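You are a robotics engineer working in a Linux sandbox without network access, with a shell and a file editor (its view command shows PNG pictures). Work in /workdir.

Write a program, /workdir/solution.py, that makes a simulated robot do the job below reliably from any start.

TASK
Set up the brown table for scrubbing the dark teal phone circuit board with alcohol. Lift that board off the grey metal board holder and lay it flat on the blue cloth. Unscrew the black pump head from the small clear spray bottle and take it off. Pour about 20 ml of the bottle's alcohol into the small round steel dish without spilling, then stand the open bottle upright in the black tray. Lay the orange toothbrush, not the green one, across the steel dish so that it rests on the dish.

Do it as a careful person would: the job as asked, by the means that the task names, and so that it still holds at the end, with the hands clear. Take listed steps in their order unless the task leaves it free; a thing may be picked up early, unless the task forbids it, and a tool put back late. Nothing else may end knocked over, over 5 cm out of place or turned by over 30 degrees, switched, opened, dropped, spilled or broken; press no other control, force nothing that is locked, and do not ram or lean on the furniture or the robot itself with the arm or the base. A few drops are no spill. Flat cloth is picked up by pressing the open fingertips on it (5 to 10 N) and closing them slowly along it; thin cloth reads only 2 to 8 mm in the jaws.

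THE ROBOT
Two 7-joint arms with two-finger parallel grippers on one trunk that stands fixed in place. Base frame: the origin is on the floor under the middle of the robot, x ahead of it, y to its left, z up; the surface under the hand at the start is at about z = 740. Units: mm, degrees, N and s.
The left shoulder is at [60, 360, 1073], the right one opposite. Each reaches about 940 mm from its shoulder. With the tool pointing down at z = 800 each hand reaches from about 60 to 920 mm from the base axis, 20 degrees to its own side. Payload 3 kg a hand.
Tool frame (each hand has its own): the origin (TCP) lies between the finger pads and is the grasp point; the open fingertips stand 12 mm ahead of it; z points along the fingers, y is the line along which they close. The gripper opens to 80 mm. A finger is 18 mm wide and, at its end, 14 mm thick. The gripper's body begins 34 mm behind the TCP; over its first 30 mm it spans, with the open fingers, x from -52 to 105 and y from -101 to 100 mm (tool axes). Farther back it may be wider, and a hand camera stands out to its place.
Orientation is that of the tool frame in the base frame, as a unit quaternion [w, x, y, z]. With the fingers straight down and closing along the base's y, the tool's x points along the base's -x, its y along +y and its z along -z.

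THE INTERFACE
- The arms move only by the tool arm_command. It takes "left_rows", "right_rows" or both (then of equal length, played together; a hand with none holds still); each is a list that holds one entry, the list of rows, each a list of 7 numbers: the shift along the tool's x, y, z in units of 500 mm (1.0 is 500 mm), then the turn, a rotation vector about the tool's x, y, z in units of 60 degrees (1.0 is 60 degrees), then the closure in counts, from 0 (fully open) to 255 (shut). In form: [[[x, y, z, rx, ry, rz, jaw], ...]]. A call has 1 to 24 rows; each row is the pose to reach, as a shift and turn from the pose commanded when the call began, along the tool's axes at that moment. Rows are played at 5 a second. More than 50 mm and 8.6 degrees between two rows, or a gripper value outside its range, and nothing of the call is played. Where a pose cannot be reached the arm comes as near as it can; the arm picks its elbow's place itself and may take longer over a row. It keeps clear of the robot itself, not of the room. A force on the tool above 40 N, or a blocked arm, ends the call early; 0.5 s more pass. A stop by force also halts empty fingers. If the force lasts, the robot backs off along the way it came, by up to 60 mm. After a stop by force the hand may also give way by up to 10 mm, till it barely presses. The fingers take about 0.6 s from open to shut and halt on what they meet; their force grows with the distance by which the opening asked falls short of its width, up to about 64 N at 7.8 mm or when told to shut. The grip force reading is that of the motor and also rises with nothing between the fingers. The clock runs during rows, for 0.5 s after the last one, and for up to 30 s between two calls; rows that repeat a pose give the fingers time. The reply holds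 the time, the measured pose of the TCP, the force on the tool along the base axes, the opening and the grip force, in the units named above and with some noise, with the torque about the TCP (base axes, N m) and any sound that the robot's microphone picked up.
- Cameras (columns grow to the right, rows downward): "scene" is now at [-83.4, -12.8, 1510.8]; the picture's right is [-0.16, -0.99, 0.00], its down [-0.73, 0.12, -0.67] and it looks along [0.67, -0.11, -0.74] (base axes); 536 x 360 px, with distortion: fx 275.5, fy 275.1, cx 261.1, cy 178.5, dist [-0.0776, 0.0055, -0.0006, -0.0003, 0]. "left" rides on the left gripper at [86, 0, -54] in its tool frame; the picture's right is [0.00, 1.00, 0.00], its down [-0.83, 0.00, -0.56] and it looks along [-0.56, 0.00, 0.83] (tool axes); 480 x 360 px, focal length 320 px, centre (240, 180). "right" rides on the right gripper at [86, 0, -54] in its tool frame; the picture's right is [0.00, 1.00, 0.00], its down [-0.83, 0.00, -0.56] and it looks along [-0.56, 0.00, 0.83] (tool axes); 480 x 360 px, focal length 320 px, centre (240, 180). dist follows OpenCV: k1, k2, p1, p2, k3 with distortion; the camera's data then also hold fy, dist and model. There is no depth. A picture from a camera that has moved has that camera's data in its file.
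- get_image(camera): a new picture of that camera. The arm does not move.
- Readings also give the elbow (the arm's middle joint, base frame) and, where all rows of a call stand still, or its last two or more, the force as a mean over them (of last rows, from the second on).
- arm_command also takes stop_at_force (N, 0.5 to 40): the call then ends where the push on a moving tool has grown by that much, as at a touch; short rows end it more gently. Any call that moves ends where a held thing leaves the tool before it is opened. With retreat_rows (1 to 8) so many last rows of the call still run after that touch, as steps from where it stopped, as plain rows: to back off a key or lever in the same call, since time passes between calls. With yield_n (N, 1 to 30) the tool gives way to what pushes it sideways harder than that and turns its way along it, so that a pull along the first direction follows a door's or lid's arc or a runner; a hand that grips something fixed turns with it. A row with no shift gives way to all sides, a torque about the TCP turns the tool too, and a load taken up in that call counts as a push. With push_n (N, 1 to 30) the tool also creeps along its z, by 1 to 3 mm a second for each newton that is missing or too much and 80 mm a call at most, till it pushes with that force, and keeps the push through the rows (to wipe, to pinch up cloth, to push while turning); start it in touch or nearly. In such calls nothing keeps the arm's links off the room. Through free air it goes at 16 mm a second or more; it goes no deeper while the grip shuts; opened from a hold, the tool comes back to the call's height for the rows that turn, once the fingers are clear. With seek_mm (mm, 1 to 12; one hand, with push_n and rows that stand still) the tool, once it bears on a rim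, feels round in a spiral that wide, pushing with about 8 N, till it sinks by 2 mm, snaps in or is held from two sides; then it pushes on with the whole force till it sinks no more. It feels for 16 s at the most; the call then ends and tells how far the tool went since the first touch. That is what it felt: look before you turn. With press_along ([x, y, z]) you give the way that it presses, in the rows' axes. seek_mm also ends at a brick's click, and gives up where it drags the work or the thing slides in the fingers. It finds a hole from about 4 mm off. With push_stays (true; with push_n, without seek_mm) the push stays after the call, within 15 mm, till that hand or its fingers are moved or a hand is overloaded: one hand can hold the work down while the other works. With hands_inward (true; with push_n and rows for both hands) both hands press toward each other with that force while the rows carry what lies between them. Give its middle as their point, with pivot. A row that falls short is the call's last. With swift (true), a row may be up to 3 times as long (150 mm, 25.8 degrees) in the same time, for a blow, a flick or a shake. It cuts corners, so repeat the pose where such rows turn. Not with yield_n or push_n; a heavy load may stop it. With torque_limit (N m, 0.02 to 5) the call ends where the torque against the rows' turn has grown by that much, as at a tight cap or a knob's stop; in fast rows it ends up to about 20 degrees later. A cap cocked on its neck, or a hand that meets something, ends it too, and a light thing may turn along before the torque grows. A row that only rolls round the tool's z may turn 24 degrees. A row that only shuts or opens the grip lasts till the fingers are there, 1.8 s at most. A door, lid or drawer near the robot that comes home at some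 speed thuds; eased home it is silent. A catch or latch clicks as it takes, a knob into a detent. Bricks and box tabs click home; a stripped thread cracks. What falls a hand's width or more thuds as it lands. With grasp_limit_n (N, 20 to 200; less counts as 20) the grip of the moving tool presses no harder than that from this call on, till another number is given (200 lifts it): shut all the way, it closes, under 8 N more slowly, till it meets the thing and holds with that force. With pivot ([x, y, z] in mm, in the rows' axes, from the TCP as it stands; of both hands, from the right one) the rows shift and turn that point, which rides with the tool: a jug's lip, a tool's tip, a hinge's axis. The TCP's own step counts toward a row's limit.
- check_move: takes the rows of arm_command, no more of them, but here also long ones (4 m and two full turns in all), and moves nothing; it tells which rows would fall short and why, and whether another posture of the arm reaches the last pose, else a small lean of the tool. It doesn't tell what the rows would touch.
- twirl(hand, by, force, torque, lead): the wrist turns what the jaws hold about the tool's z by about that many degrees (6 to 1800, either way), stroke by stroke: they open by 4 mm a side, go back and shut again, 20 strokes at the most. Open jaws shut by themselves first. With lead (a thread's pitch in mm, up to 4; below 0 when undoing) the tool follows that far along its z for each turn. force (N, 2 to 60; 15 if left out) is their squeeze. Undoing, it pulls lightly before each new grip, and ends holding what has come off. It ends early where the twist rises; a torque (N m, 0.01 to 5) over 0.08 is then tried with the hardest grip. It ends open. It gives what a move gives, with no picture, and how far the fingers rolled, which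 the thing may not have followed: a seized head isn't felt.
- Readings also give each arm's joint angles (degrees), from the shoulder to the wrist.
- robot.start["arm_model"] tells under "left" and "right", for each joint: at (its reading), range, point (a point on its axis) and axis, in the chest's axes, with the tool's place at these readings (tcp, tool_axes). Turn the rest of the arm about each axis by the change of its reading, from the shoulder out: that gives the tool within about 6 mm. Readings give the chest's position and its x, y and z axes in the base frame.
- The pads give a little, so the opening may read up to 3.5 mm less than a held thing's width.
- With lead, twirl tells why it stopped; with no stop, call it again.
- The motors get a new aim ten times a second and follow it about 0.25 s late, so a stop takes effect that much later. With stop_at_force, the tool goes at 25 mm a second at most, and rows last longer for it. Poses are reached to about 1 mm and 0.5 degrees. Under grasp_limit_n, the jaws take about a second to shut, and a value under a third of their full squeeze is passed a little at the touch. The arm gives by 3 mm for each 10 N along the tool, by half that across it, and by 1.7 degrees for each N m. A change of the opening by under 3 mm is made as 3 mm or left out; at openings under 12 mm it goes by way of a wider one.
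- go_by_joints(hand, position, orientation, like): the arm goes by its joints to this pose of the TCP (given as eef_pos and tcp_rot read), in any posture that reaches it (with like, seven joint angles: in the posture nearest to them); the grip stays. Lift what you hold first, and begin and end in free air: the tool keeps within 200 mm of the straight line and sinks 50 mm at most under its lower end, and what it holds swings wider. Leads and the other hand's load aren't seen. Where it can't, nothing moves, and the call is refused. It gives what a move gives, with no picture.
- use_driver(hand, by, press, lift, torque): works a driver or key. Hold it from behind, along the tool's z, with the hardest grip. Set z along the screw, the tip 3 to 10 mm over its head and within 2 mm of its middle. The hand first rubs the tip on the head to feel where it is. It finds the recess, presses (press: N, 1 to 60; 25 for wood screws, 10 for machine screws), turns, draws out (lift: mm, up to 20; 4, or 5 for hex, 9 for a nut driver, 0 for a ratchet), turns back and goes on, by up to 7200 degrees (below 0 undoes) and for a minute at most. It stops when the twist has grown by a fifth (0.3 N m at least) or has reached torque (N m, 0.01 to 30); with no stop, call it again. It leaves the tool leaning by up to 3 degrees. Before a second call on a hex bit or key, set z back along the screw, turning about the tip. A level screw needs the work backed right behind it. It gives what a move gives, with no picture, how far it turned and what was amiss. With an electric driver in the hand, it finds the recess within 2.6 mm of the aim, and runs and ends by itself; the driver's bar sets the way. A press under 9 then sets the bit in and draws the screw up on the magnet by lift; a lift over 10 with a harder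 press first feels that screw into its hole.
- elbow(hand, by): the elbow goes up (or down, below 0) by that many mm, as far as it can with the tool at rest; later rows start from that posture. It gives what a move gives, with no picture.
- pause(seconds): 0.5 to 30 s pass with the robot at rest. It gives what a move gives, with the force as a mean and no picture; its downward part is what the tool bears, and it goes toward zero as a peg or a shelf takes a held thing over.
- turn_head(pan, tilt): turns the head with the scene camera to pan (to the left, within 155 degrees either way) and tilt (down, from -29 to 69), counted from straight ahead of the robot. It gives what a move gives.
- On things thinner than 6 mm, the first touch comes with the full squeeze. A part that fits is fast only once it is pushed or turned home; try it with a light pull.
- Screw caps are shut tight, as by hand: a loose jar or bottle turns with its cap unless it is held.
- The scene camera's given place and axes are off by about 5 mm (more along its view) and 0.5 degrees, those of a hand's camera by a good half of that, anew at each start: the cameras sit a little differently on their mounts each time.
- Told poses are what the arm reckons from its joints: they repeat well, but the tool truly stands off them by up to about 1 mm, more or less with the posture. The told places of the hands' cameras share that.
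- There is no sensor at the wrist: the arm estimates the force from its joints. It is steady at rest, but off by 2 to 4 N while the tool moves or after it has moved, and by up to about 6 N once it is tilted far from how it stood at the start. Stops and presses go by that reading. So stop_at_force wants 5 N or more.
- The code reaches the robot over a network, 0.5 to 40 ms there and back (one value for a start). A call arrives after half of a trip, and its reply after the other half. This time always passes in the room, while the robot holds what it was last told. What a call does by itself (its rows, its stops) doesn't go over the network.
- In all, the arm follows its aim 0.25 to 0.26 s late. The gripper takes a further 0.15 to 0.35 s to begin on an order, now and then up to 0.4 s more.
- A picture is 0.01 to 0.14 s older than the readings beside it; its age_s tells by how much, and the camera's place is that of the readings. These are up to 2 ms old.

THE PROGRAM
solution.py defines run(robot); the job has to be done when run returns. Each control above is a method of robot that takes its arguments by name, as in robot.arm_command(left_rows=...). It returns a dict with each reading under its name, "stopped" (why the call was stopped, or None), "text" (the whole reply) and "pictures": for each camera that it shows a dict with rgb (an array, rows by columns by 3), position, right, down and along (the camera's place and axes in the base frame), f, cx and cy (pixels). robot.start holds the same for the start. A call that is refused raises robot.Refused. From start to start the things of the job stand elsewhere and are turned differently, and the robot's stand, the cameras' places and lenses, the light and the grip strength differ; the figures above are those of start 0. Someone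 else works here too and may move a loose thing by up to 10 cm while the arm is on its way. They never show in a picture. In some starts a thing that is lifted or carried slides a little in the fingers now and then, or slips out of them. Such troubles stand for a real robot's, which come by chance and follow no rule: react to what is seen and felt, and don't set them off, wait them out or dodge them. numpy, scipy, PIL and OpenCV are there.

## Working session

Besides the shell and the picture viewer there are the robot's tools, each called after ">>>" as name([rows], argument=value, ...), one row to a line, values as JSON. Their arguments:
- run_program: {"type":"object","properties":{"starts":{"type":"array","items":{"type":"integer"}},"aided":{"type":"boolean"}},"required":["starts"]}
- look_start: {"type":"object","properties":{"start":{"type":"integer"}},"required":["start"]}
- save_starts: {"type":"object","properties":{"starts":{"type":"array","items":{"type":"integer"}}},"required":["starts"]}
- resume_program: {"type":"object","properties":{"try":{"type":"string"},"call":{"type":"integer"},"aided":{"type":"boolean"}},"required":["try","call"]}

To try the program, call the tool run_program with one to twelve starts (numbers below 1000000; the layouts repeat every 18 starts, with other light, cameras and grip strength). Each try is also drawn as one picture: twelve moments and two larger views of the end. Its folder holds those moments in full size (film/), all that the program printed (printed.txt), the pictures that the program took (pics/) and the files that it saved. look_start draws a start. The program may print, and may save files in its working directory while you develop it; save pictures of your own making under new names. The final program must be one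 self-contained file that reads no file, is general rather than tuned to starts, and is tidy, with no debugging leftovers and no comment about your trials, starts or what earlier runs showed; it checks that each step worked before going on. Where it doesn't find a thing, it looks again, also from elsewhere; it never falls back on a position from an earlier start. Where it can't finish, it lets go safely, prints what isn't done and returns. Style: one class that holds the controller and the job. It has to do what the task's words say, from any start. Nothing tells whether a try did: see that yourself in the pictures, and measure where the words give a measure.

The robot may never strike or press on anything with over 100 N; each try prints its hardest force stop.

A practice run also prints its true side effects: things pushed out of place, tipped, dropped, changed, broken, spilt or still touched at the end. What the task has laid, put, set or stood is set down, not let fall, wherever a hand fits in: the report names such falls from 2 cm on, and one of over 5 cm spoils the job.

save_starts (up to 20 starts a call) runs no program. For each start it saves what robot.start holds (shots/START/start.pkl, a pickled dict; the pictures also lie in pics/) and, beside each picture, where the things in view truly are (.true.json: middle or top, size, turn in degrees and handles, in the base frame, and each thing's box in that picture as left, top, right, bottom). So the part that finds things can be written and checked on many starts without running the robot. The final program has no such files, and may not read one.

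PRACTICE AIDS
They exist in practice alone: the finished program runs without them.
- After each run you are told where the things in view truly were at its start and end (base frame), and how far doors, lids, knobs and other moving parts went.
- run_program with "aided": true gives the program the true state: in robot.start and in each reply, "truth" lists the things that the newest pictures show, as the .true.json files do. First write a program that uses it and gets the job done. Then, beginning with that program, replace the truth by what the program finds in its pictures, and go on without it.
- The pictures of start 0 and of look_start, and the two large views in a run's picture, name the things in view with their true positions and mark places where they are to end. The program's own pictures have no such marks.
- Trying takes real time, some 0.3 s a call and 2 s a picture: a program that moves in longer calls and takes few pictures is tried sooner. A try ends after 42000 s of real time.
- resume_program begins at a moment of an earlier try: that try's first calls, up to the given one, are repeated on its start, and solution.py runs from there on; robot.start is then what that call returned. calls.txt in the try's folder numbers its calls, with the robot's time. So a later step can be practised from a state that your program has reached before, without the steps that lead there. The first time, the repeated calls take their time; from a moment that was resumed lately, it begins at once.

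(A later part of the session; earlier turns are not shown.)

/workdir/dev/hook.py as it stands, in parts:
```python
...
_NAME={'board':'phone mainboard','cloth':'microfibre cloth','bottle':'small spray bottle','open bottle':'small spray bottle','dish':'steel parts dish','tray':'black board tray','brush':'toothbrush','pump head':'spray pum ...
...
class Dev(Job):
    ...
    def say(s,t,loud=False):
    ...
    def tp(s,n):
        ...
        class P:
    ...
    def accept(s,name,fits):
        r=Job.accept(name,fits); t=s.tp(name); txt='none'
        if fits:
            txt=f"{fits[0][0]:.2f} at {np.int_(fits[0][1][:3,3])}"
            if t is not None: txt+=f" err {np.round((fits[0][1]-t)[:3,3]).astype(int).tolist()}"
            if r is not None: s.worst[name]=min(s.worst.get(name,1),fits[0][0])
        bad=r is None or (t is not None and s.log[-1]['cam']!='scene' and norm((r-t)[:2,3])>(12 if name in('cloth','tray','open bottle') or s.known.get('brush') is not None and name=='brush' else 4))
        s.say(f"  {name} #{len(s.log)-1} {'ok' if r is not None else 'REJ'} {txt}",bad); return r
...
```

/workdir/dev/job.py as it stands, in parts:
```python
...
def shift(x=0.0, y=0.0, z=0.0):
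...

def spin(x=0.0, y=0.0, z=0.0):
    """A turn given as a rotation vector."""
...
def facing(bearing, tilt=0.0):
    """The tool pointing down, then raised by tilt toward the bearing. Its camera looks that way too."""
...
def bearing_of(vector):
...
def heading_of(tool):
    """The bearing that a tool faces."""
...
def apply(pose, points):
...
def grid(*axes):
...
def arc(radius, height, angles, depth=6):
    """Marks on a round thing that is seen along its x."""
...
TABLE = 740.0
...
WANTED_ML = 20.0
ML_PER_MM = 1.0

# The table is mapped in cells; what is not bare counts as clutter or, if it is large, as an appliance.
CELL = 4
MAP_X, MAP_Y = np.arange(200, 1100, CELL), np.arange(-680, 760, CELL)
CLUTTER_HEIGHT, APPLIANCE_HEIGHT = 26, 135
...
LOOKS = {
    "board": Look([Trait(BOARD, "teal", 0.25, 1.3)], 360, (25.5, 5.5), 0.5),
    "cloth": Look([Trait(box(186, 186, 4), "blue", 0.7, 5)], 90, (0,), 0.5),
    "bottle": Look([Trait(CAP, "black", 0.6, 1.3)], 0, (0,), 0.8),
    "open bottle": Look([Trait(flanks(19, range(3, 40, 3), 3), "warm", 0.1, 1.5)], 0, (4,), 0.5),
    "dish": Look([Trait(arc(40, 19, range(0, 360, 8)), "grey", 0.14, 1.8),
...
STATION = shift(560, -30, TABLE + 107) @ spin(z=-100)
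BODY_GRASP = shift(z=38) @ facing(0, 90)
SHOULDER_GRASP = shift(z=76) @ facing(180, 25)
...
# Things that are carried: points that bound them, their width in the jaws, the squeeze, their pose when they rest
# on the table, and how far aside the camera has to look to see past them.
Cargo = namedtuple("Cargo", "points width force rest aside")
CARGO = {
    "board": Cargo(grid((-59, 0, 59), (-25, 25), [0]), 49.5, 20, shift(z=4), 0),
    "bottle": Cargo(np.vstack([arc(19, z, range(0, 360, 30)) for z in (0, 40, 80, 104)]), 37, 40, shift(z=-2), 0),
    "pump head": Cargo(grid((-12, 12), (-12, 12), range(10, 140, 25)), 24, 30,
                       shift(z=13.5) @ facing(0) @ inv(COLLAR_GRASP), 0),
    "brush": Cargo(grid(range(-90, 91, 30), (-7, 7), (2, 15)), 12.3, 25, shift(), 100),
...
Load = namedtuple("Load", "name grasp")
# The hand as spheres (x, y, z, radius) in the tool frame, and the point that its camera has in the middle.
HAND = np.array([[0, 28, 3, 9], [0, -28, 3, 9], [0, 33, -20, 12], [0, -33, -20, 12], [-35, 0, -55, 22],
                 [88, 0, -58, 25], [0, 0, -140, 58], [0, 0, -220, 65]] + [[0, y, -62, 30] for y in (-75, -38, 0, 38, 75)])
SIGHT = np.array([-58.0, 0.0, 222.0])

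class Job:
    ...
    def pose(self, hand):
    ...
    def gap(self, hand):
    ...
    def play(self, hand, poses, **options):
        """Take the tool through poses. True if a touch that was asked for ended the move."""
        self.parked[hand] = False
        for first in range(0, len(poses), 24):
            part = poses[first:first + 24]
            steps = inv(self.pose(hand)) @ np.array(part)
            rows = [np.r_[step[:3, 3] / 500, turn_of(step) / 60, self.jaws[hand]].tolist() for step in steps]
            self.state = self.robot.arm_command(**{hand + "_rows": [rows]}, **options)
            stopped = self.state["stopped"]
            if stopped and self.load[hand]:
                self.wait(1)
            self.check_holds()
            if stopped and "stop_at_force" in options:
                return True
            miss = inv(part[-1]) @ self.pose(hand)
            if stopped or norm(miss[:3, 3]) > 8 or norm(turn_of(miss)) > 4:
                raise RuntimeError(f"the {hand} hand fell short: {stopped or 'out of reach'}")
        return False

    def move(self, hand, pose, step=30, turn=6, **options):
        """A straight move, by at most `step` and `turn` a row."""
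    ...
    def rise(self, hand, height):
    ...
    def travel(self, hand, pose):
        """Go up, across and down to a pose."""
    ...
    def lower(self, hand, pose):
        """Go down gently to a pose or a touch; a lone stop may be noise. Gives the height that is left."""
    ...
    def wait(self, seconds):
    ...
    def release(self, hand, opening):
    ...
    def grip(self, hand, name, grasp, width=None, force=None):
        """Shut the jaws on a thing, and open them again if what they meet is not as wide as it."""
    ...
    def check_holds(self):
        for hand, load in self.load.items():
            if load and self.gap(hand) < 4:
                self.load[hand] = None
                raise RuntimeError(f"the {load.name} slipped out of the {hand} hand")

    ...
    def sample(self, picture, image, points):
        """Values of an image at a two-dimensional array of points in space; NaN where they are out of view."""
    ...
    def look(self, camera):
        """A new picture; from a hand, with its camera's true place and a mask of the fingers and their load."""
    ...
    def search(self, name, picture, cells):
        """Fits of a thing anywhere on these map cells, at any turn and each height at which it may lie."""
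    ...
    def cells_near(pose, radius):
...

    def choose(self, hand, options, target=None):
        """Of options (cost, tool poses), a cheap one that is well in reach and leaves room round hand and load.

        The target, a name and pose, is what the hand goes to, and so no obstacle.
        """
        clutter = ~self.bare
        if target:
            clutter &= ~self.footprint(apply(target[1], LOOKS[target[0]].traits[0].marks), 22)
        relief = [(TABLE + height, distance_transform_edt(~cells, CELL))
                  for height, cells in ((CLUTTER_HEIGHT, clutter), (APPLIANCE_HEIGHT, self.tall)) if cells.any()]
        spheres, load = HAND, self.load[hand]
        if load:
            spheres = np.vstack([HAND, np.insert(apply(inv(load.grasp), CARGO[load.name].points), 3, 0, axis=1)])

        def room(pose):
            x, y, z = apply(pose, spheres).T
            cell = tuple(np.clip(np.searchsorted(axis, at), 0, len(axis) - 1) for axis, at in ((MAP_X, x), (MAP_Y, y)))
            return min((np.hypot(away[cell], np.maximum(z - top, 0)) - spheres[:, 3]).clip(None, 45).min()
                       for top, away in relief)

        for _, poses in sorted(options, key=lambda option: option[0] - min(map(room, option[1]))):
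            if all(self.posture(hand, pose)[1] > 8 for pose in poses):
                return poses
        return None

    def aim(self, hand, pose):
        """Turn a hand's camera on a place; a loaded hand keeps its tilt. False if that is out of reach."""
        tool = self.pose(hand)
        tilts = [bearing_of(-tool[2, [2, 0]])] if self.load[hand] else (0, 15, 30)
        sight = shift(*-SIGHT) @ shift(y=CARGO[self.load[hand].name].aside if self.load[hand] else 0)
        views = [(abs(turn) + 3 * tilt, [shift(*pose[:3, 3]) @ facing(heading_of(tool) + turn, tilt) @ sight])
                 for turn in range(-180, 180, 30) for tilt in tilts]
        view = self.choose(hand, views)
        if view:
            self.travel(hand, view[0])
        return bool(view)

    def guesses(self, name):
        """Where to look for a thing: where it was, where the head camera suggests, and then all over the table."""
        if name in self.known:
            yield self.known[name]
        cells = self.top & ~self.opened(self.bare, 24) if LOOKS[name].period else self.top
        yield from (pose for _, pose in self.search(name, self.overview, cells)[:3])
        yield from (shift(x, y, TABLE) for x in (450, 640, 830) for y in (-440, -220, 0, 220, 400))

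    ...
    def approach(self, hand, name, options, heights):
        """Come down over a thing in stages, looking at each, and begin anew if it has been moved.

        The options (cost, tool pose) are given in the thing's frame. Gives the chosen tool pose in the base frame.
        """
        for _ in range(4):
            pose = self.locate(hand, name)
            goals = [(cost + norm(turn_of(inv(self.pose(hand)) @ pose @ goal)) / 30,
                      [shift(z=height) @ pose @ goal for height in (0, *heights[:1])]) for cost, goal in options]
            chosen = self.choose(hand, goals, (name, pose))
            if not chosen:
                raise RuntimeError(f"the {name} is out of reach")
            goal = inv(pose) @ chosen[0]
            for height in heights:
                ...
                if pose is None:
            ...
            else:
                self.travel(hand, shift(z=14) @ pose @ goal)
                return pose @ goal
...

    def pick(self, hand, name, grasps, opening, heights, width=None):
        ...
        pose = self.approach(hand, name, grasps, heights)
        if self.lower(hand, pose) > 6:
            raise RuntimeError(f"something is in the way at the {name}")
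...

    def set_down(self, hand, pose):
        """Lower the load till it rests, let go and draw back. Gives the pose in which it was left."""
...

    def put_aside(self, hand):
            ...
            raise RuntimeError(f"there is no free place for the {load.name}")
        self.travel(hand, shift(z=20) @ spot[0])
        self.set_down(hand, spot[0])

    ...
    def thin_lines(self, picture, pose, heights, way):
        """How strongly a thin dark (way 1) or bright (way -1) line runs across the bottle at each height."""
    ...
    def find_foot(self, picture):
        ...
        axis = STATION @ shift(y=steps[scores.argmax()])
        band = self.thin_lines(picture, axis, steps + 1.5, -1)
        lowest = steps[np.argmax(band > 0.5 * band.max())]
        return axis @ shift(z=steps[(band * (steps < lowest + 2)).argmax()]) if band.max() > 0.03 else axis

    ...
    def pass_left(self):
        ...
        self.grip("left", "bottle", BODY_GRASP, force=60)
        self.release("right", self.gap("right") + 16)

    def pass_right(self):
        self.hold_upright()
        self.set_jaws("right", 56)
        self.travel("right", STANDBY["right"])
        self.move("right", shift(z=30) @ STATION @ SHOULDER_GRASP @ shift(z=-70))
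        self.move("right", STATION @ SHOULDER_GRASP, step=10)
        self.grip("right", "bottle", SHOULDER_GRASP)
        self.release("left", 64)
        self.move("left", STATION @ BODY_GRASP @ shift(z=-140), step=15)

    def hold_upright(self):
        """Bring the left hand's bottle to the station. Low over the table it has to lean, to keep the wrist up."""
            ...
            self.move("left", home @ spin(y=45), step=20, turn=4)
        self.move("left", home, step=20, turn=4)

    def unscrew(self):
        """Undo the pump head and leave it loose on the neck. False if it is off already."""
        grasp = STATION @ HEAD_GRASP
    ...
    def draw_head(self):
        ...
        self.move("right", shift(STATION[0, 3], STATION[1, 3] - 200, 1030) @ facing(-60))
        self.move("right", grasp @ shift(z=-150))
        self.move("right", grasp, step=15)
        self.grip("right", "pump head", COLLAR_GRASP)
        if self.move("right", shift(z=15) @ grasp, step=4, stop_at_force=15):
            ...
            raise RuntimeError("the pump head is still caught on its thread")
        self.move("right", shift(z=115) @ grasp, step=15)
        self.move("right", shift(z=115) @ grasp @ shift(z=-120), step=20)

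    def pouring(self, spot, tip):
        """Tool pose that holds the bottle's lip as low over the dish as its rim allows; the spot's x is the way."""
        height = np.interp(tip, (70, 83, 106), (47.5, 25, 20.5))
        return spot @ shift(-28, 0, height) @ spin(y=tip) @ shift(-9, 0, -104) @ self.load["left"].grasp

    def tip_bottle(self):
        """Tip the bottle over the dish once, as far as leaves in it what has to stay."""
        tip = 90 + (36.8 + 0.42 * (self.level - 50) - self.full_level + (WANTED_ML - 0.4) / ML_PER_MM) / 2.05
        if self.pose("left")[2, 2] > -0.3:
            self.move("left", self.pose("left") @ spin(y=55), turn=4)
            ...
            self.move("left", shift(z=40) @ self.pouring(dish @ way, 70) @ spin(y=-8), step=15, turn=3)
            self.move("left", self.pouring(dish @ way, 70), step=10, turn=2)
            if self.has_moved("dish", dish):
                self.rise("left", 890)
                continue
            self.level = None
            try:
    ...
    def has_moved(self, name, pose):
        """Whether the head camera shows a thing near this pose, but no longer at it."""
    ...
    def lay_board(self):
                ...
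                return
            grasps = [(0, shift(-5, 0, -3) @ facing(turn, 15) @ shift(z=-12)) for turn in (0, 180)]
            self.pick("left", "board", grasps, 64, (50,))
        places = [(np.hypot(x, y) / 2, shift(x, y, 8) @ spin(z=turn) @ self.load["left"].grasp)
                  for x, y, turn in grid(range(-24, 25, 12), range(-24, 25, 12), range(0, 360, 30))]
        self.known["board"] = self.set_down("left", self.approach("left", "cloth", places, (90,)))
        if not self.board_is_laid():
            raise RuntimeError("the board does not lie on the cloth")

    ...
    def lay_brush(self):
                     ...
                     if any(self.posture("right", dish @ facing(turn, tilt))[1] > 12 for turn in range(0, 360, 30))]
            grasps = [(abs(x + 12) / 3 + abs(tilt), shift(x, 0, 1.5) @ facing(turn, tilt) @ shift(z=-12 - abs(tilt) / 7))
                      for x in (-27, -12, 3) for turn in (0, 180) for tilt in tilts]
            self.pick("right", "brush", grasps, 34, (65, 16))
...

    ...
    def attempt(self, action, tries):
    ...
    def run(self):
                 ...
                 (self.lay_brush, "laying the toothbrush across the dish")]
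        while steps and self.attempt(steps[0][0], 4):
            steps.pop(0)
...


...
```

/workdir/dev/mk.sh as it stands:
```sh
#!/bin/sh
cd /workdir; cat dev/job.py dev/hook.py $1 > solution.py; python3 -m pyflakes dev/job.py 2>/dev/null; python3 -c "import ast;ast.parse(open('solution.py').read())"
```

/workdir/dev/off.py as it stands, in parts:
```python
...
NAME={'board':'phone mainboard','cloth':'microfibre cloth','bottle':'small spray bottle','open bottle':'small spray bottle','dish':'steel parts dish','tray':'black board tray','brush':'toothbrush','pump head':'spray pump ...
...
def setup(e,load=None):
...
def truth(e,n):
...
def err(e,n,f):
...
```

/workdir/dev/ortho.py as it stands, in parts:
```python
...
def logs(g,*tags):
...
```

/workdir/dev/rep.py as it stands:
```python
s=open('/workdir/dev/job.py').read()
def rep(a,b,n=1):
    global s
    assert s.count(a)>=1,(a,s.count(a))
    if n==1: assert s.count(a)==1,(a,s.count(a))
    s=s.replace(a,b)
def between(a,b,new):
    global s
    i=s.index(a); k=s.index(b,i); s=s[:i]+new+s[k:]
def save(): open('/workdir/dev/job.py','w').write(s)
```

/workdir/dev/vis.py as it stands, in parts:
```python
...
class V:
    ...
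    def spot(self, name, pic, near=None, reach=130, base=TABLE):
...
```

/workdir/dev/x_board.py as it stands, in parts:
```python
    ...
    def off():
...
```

View /tmp/o.png

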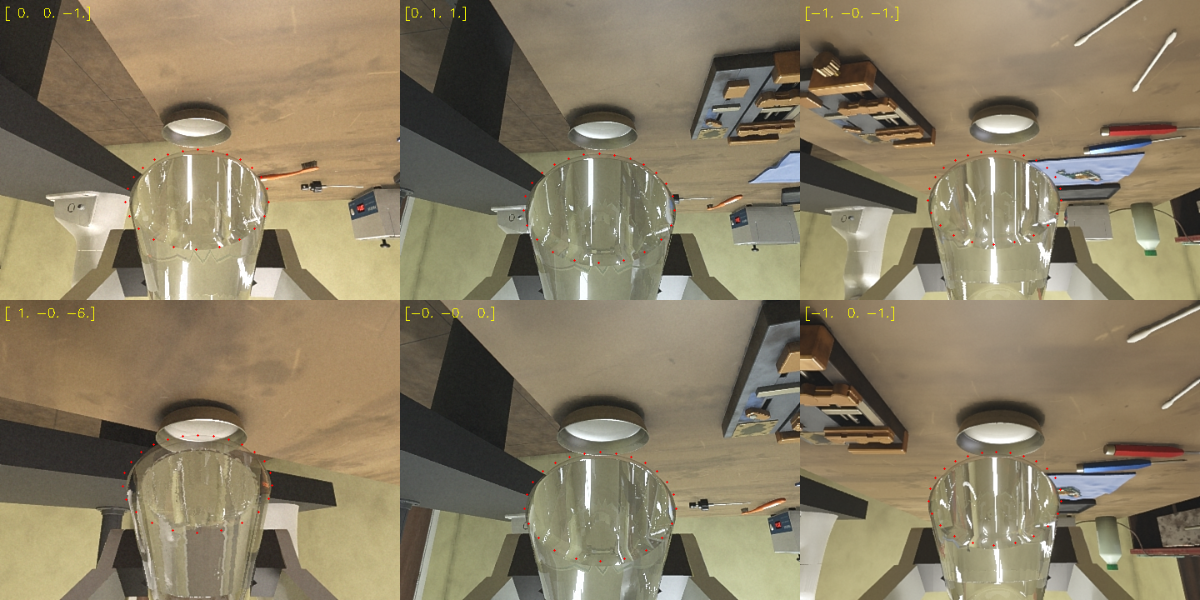

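```bash
cd /workdir && cat > dev/t6.py <<'E'
exec(open('/workdir/dev/off.py').read())
S=[]
for runs,tags in (('012*,013*',('dish_left','dish_left2')),('019*,020*,025*,027*,028*,029*',('locate:dish','tip_bottle:','measure_slide:'))):
    for e in logs(runs,*tags):
        if e['cam']!='left' or e['state']['left_finger_gap']>40: continue
        j=setup(e); j.load['left']=None; p=j.look('left'); B=j.pose('left')@inv(BODY_GRASP)
        d=apply(inv(B),e['truth'][NAME['bottle']]['centre'])-[0,0,52]; S.append((e['run'],j,p,B,d))
ds=np.arange(-26,8,.25)
def curve(j,p,B,R,z0,h=.4,c=.05,A=80):
    a=np.radians(np.arange(-A,A+1,4)); img=np.log(cv2.GaussianBlur(np.float32(p['rgb']),(0,0),.8).mean(2)+10)
    def ring(r): return j.sample(p,img,apply(B,np.stack(np.broadcast_arrays(r*np.cos(a),r*np.sin(a),z0+ds[:,None]),-1)))
    return np.tanh(np.abs(ring(R+h)-ring(R-h))/c).mean(1)
if __name__=='__main__':
    for R,z0 in ((19,2),(18.5,2),(18,1),(17.5,0),(18,2)):
        r=[]
        for run,j,p,B,d in S:
            s=curve(j,p,B,R,z0); k=s.argmax(); r.append((ds[k]-d[2],s[k],s[ds<ds[k]-3].max() if k>13 else 0))
        r=np.array(r); print(R,z0,len(r),np.round(np.percentile(r[:,0],[0,10,50,90,100]),1),np.round(np.percentile(r[:,1],[0,50]),2),np.round(np.percentile(r[:,2],[50,100]),2))
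    import matplotlib; matplotlib.use('Agg'); import matplotlib.pyplot as P
    P.figure(figsize=(9,4))
    for run,j,p,B,d in S: P.plot(ds-d[2],curve(j,p,B,18.5,2),lw=.6)
    P.savefig('/tmp/o.png')
E
python3 dev/t6.py
```

```text
19 2 34 [-1.4  0.6  1.8  2.8  7.8] [0.74 0.83] [0.62 0.72]
18.5 2 34 [-1.9  0.   1.   2.1  4.2] [0.73 0.84] [0.62 0.72]
18 1 34 [-1.4 -0.1  1.3  2.8  4.9] [0.72 0.85] [0.63 0.71]
17.5 0 34 [-0.7  0.4  1.7  3.5  7. ] [0.71 0.87] [0.64 0.81]
18 2 34 [-2.4 -1.1  0.3  1.8  3.9] [0.72 0.85] [0.63 0.71]Traceback (most recent call last):
  File "/workdir/dev/t6.py", line 19, in <module>
    import matplotlib; matplotlib.use('Agg'); import matplotlib.pyplot as P
    ^^^^^^^^^^^^^^^^^
ModuleNotFoundError: No module named 'matplotlib'
```

```bash
cd /workdir && cat > /tmp/a.py <<'E'
__name__='x'
exec(open('/workdir/dev/t6.py').read())
ds=np.arange(-20,22,.25)
def curve2(j,p,B,mode,h,c,A,R=18,z0=2):
    a=np.radians(np.arange(-A,A+1,2.5)); rgb=np.log(cv2.GaussianBlur(np.float32(p['rgb']),(0,0),.8)+10)
    def ring(r): return j.sample(p,rgb,apply(B,np.stack(np.broadcast_arrays(r*np.cos(a),r*np.sin(a),z0+ds[:,None]),-1)))
    D=ring(R+h)-ring(R-h)
    from scipy.ndimage import uniform_filter1d as U
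    if mode=='abs': return np.tanh(norm(D,axis=2)/c).mean(1)
    if mode=='smooth': return np.tanh(norm(U(D,7,axis=1),axis=2)/c).mean(1)
    if mode=='med': return np.median(norm(U(D,7,axis=1),axis=2),axis=1)
    if mode=='q25': return np.percentile(norm(U(D,7,axis=1),axis=2),25,axis=1)
    if mode=='chroma':
        D=D-D.mean(2,keepdims=True)*.7
        return np.tanh(norm(U(D,7,axis=1),axis=2)/c).mean(1)
res=[]
for mode in ('abs','smooth','med','q25','chroma'):
  for h in (.3,.6):
    for c in ((.08,.2) if mode in('abs','smooth','chroma') else (1,)):
      for A in (60,90):
        r=[]
        for run,j,p,B,d in S:
            s=curve2(j,p,B,mode,h,c,A); x=ds-d[2]; pk=s[abs(x)<4].max()
            r.append((x[s.argmax()],s[x<-5].max()/pk,s[x>6].max()/pk))
        r=np.array(r); res.append((round(r[:,1:].max(),2),mode,h,c,A,np.round(np.percentile(r[:,0],[0,10,50,90,100]),1),np.round(np.percentile(r[:,1],[50,100]),2),np.round(np.percentile(r[:,2],[50,100]),2)))
for x in sorted(res,key=lambda x:x[0])[:9]: print(*x)
E
python3 /tmp/a.py
```

```text
0.51 q25 0.3 1 90 [-2.4 -1.1  0.2  2.3  5.5] [0.21 0.38] [0.24 0.51]
0.57 q25 0.6 1 90 [-2.4 -1.3 -0.1  1.7  5.5] [0.21 0.42] [0.27 0.57]
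0.86 smooth 0.3 0.08 90 [-2.4 -1.   0.2  2.3  5.5] [0.63 0.79] [0.59 0.86]
0.9 smooth 0.6 0.08 90 [-2.4 -1.1 -0.   2.2  5.5] [0.7  0.87] [0.69 0.9 ]
0.9 smooth 0.6 0.2 90 [-2.4 -1.   0.4  2.2  5.5] [0.66 0.9 ] [0.55 0.9 ]
0.92 smooth 0.3 0.2 90 [-2.4 -0.6  1.   2.2  5.5] [0.65 0.92] [0.47 0.86]
0.93 abs 0.3 0.08 90 [-2.4 -0.8  0.7  1.9  3.9] [0.68 0.8 ] [0.68 0.93]
0.93 chroma 0.3 0.08 90 [-2.4 -0.   0.9  2.   5.5] [0.63 0.93] [0.45 0.92]
0.94 abs 0.6 0.08 90 [-2.4 -1.2  0.3  1.8  5.5] [0.74 0.82] [0.78 0.94]
```

```bash
cd /workdir && cat > /tmp/e.py <<'E'
exec(open('/workdir/dev/rep.py').read())
# holds
rep('''            if stopped and self.load[hand]:
                self.wait(1)
''','')
rep('''        for hand, load in self.load.items():
            if load and self.gap(hand) < 4:
''','''        """Jaws that have lost their squeeze get time to close: on a narrower part, or on nothing."""
        for hand, load in self.load.items():
            for _ in range(6):
                if load and self.state[hand + "_gripper_force"] < 5:
                    self.wait(1)
            if load and self.gap(hand) < 4:
''')
rep("self.attempt(steps[0][0], 4)","self.attempt(steps[0][0], 6)")
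# clearance
rep('''        spheres, load = HAND, self.load[hand]
        if load:
            spheres = np.vstack([HAND, np.insert(apply(inv(load.grasp), CARGO[load.name].points), 3, 0, axis=1)])

''','''        spheres = self.spheres(hand)

''')
rep('''    def choose(self, hand, options, target=None):''','''    def spheres(self, hand):
        """The shape of a hand and its load, in the tool frame."""
        load = self.load[hand]
        points = apply(inv(load.grasp), CARGO[load.name].points) if load else np.empty((0, 3))
        return np.vstack([HAND, np.insert(points, 3, 0, axis=1)])

    def above(self, hand, pose):
        """A pose, raised if need be till hand and load would pass over an appliance."""
        spheres = self.spheres(hand)
        lowest = (apply(pose, spheres)[:, 2] - spheres[:, 3]).min()
        return shift(z=max(TABLE + APPLIANCE_HEIGHT + 20 - lowest, 0)) @ pose

    def choose(self, hand, options, target=None):''')
rep('''        for _, poses in sorted(options, key=lambda option: option[0] - min(map(room, option[1]))):
''','''        def cost(option):
            least = min(map(room, option[1]))
            return option[0] - least - 5 * min(least, 0)

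        for _, poses in sorted(options, key=cost):
''')
rep('''        views = [(abs(turn) + 3 * tilt, [shift(*pose[:3, 3]) @ facing(heading_of(tool) + turn, tilt) @ sight])
                 for turn in range(-180, 180, 30) for tilt in tilts]
''','''        middle = shift(*pose[:3, 3]) @ spin(z=heading_of(tool))
        views = [(abs(turn) + 3 * tilt, [self.above(hand, middle @ facing(turn, tilt) @ sight)])
                 for turn in range(-180, 180, 30) for tilt in tilts]
''')
rep('''        self.travel(hand, shift(z=20) @ spot[0])
''','''        self.travel(hand, self.above(hand, spot[0]))
        self.travel(hand, shift(z=30) @ spot[0])
''')
rep("self.travel(hand, shift(z=14) @ pose @ goal)","self.travel(hand, shift(z=30 if self.load[hand] else 14) @ pose @ goal)")
# board
rep("360, (25.5, 5.5), 0.5)","360, (25.5, 4), 0.5)")
rep("shift(-5, 0, -3) @ facing(turn, 15)","shift(-3, 0, -5) @ facing(turn, 15)")
rep('''"board", grasps, 64, (50,))''','''"board", grasps, 62, (50,))''')
rep('''            self.pick("left", "board", grasps, 62, (50,))
        places = [(np.hypot(x, y) / 2, shift(x, y, 8) @ spin(z=turn) @ self.load["left"].grasp)
''','''            self.pick("left", "board", grasps, 62, (50,))
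        grasp = self.load["left"].grasp
        places = [(np.hypot(x, y) / 2, shift(x, y, 18.5 - grasp[2, 3]) @ spin(z=turn) @ grasp)
''')
rep('''        self.known["board"] = self.set_down("left", self.approach("left", "cloth", places, (90,)))
''','''        self.known["board"] = self.set_down("left", self.approach("left", "cloth", places, (90,)))
''')
rep("if self.lower(hand, pose) > 6:","if self.lower(hand, pose) > 7:")
rep('''0.1, 1.5)], 0, (4,), 0.5)''','''0.1, 1.5)], 0, (4,), 0.78)''')
# bottle
rep('''        band = self.thin_lines(picture, axis, steps + 1.5, -1)
''','''        steps -= 10
        band = self.thin_lines(picture, axis, steps + 1.5, -1)
''')
rep('''        self.release("right", self.gap("right") + 16)

    def pass_right(self):
        self.hold_upright()
''','''        self.release("right", 54)

    def pass_right(self):
        self.hold_upright()
        grasp = shift(z=max(self.load["left"].grasp[2, 3] - 49, 0)) @ SHOULDER_GRASP
        left = self.pose("left")
''')
rep('''        self.move("right", shift(z=30) @ STATION @ SHOULDER_GRASP @ shift(z=-70))
        self.move("right", STATION @ SHOULDER_GRASP, step=10)
        self.grip("right", "bottle", SHOULDER_GRASP)
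        self.release("left", 64)
        self.move("left", STATION @ BODY_GRASP @ shift(z=-140), step=15)
''','''        self.move("right", shift(z=30) @ STATION @ grasp @ shift(z=-70))
        self.move("right", STATION @ grasp, step=10)
        self.grip("right", "bottle", grasp)
        self.release("left", 64)
        self.move("left", self.pose("left") @ shift(z=-140), step=15)

    def measure_slide(self):
        """Note how far the bottle has slid along its axis in the left hand, from the edge of its foot."""
        picture, bottle = self.look("left"), self.pose("left") @ inv(BODY_GRASP)
        image = np.log(cv2.GaussianBlur(np.float32(picture["rgb"]), (0, 0), 0.8) + 10)
        slides = np.arange(-6, 28, 0.25)
        outer, inner = (self.sample(picture, image, apply(bottle, [arc(r, 2 - z, range(-90, 91, 3)) for z in slides]))
                        for r in (18.4, 17.6))
        edges = np.percentile(norm(cv2.blur(outer - inner, (7, 1)), axis=2), 25, axis=1)
        grasp = shift(z=slides[edges.argmax()]) @ BODY_GRASP
        if abs(grasp[2, 3] - self.load["left"].grasp[2, 3]) > 3.5:
            self.load["left"] = Load("bottle", grasp)
''')
rep('''        left = self.pose("left")
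''','')
rep('''        self.move("left", home, step=20, turn=4)
''','''        self.move("left", home, step=20, turn=4)
        self.measure_slide()
        self.move("left", STATION @ self.load["left"].grasp, step=5)
''')
rep('''        self.move("right", grasp @ shift(z=-150))
''','''        self.move("right", grasp @ shift(z=-150))
        self.hold_upright()
''')
rep('''        self.move("right", shift(z=115) @ grasp, step=15)
        self.move("right", shift(z=115) @ grasp @ shift(z=-120), step=20)
''','''        self.move("right", shift(z=130) @ grasp, step=15)
        self.move("right", shift(z=130) @ grasp @ shift(z=-120), step=20)
''')
rep('''        tip = 90 + (36.8 + 0.42 * (self.level - 50) - self.full_level + (WANTED_ML - 0.4) / ML_PER_MM) / 2.05
''','''        tip = np.interp(self.full_level - (WANTED_ML + 0.5) / ML_PER_MM, *LEVEL_AND_TIP)
''')
rep('''ML_PER_MM = 1.0
''','''ML_PER_MM = 1.0
# The level that stays in the bottle when it is tipped this far from upright.
LEVEL_AND_TIP = (2, 9, 21.5, 36.2, 48), (110, 103.2, 96, 90, 84.5)
''')
rep("(70, 83, 106), (47.5, 25, 20.5)","(70, 83, 106), (51, 25, 20.5)")
rep('''            self.move("left", self.pouring(dish @ way, 70), step=10, turn=2)
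            if self.has_moved("dish", dish):
                self.rise("left", 890)
                continue
''','''            self.move("left", shift(z=12) @ self.pouring(dish @ way, 70), step=10, turn=2)
            if self.has_moved("dish", dish):
                self.rise("left", 890)
                continue
            self.measure_slide()
            self.move("left", self.pouring(dish @ way, 70), step=6)
''')
save()
h=open('/workdir/dev/hook.py').read()
if 'def measure_slide' not in h:
    h=h.replace('''    def set_down(''','''    def measure_slide(s):
        a=s.load['left'].grasp[2,3]; super().measure_slide(); b=s.load['left'].grasp[2,3]; t=s.tp('bottle')
        c=s.truth.get(_NAME['bottle']); t=None if c is None else round(52-apply(inv(s.pose('left')@inv(shift(z=-38)@BODY_GRASP)),c['centre'])[2],1)
        s.say(f"  slide {a} -> {b} true {t}",a!=b or (t is not None and abs(t-b)>4))
    def set_down(''')
    h=h.replace("(12 if name in('cloth','tray','open bottle') or s.known.get('brush') is not None and name=='brush' else 4)","(22 if name in('cloth','tray','open bottle') or name=='brush' and t[2,3]>748 else 5.5)")
    open('/workdir/dev/hook.py','w').write(h)
E
python3 /tmp/e.py; dev/mk.sh; awk 'length>120{print FILENAME": "FNR}' dev/job.py; cat > /tmp/a.py <<'E'
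exec(open('/workdir/dev/off.py').read())
ims=[]
for e in logs('025_start7,025_start13,025_start14','locate:tray'):
    j=setup(e); p=j.look('right'); im=p['rgb'].copy(); im[p['hidden']>0]//=2; ims.append(cv2.resize(im,(320,240))); print(e['run'],err(e,'tray',j.search('tray',p,j.cells_near(truth(e,'tray'),150))))
cv2.imwrite('/tmp/o.png',np.hstack(ims)[...,::-1])
E
python3 /tmp/a.py
```

```text
dev/job.py: 146
dev/job.py: 898
025_start13 1,-4,a1(0.75/0.61)
025_start14 -3,10,a0(0.53/0.50)
025_start14 -5,0,a-1(0.65/0.56)
025_start7 1,-7,a0(0.87/0.71)
```

View /tmp/o.png

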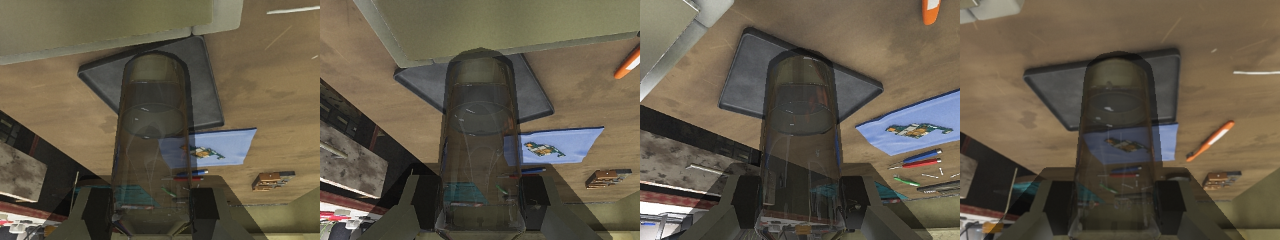

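```bash
cd /workdir && cat > /tmp/e.py <<'E'
exec(open('/workdir/dev/rep.py').read())
between('''    def aim(self, hand, pose):''','''    def guesses''','''    def aim(self, hand, pose):
        """Turn a hand's camera on a place; a loaded hand keeps its tilt. False if that is out of reach."""
        tool, load = self.pose(hand), self.load[hand]
        tilts = [bearing_of(-tool[2, [2, 0]])] if load else (0, 15, 30)
        aside = CARGO[load.name].aside if load and hand == "right" else 0
        views = []
        for turn, tilt, side in grid(range(-180, 180, 30), tilts, (aside, -aside)):
            view = shift(*pose[:3, 3]) @ facing(heading_of(tool) + turn, tilt) @ shift(*-SIGHT) @ shift(y=side)
            views.append((abs(turn) / 2 + 3 * tilt, [self.above(hand, view), shift(z=-20) @ view]))
        chosen = self.choose(hand, views)
        if chosen:
            self.travel(hand, chosen[0])
        return bool(chosen)

''')
rep("37, 40, shift(z=-2), 0)","37, 40, shift(z=-2), 125)")
rep("and how far aside the camera has to look to see past them.","and how far aside the right hand has to be to see past them.")
rep('''HAND = np.array([[0, 28, 3, 9], [0, -28, 3, 9], [0, 33, -20, 12], [0, -33, -20, 12], [-35, 0, -55, 22],
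                 [88, 0, -58, 25], [0, 0, -140, 58], [0, 0, -220, 65]] + [[0, y, -62, 30] for y in (-75, -38, 0, 38, 75)])''',
'''HAND = np.array([[0, 28, 3, 9], [0, -28, 3, 9], [0, 33, -20, 12], [0, -33, -20, 12], [-35, 0, -55, 22],
                 [88, 0, -58, 25], [0, 0, -140, 58], [0, 0, -220, 65]]
                + [[0, y, -62, 30] for y in (-75, -38, 0, 38, 75)])''')
rep('''            grasps = [(abs(x + 12) / 3 + abs(tilt), shift(x, 0, 1.5) @ facing(turn, tilt) @ shift(z=-12 - abs(tilt) / 7))
                      for x in (-27, -12, 3) for turn in (0, 180) for tilt in tilts]''','''            grasps = [(abs(x + 12) / 3 + abs(tilt), shift(x, 0, 1.5 + abs(tilt) / 7) @ facing(turn, tilt) @ shift(z=-12))
                      for x, turn, tilt in grid((-27, -12, 3), (0, 180), tilts)]'''.replace('shift(x, 0, 1.5 + abs(tilt) / 7) @ facing(turn, tilt) @ shift(z=-12))','shift(x, 0, 1 + abs(tilt) / 7) @ facing(turn, tilt) @ shift(z=-12))'))
save()
E
python3 /tmp/e.py; dev/mk.sh; awk 'length>120{print FILENAME": "FNR}' dev/job.py
```

```text
(no output)
```

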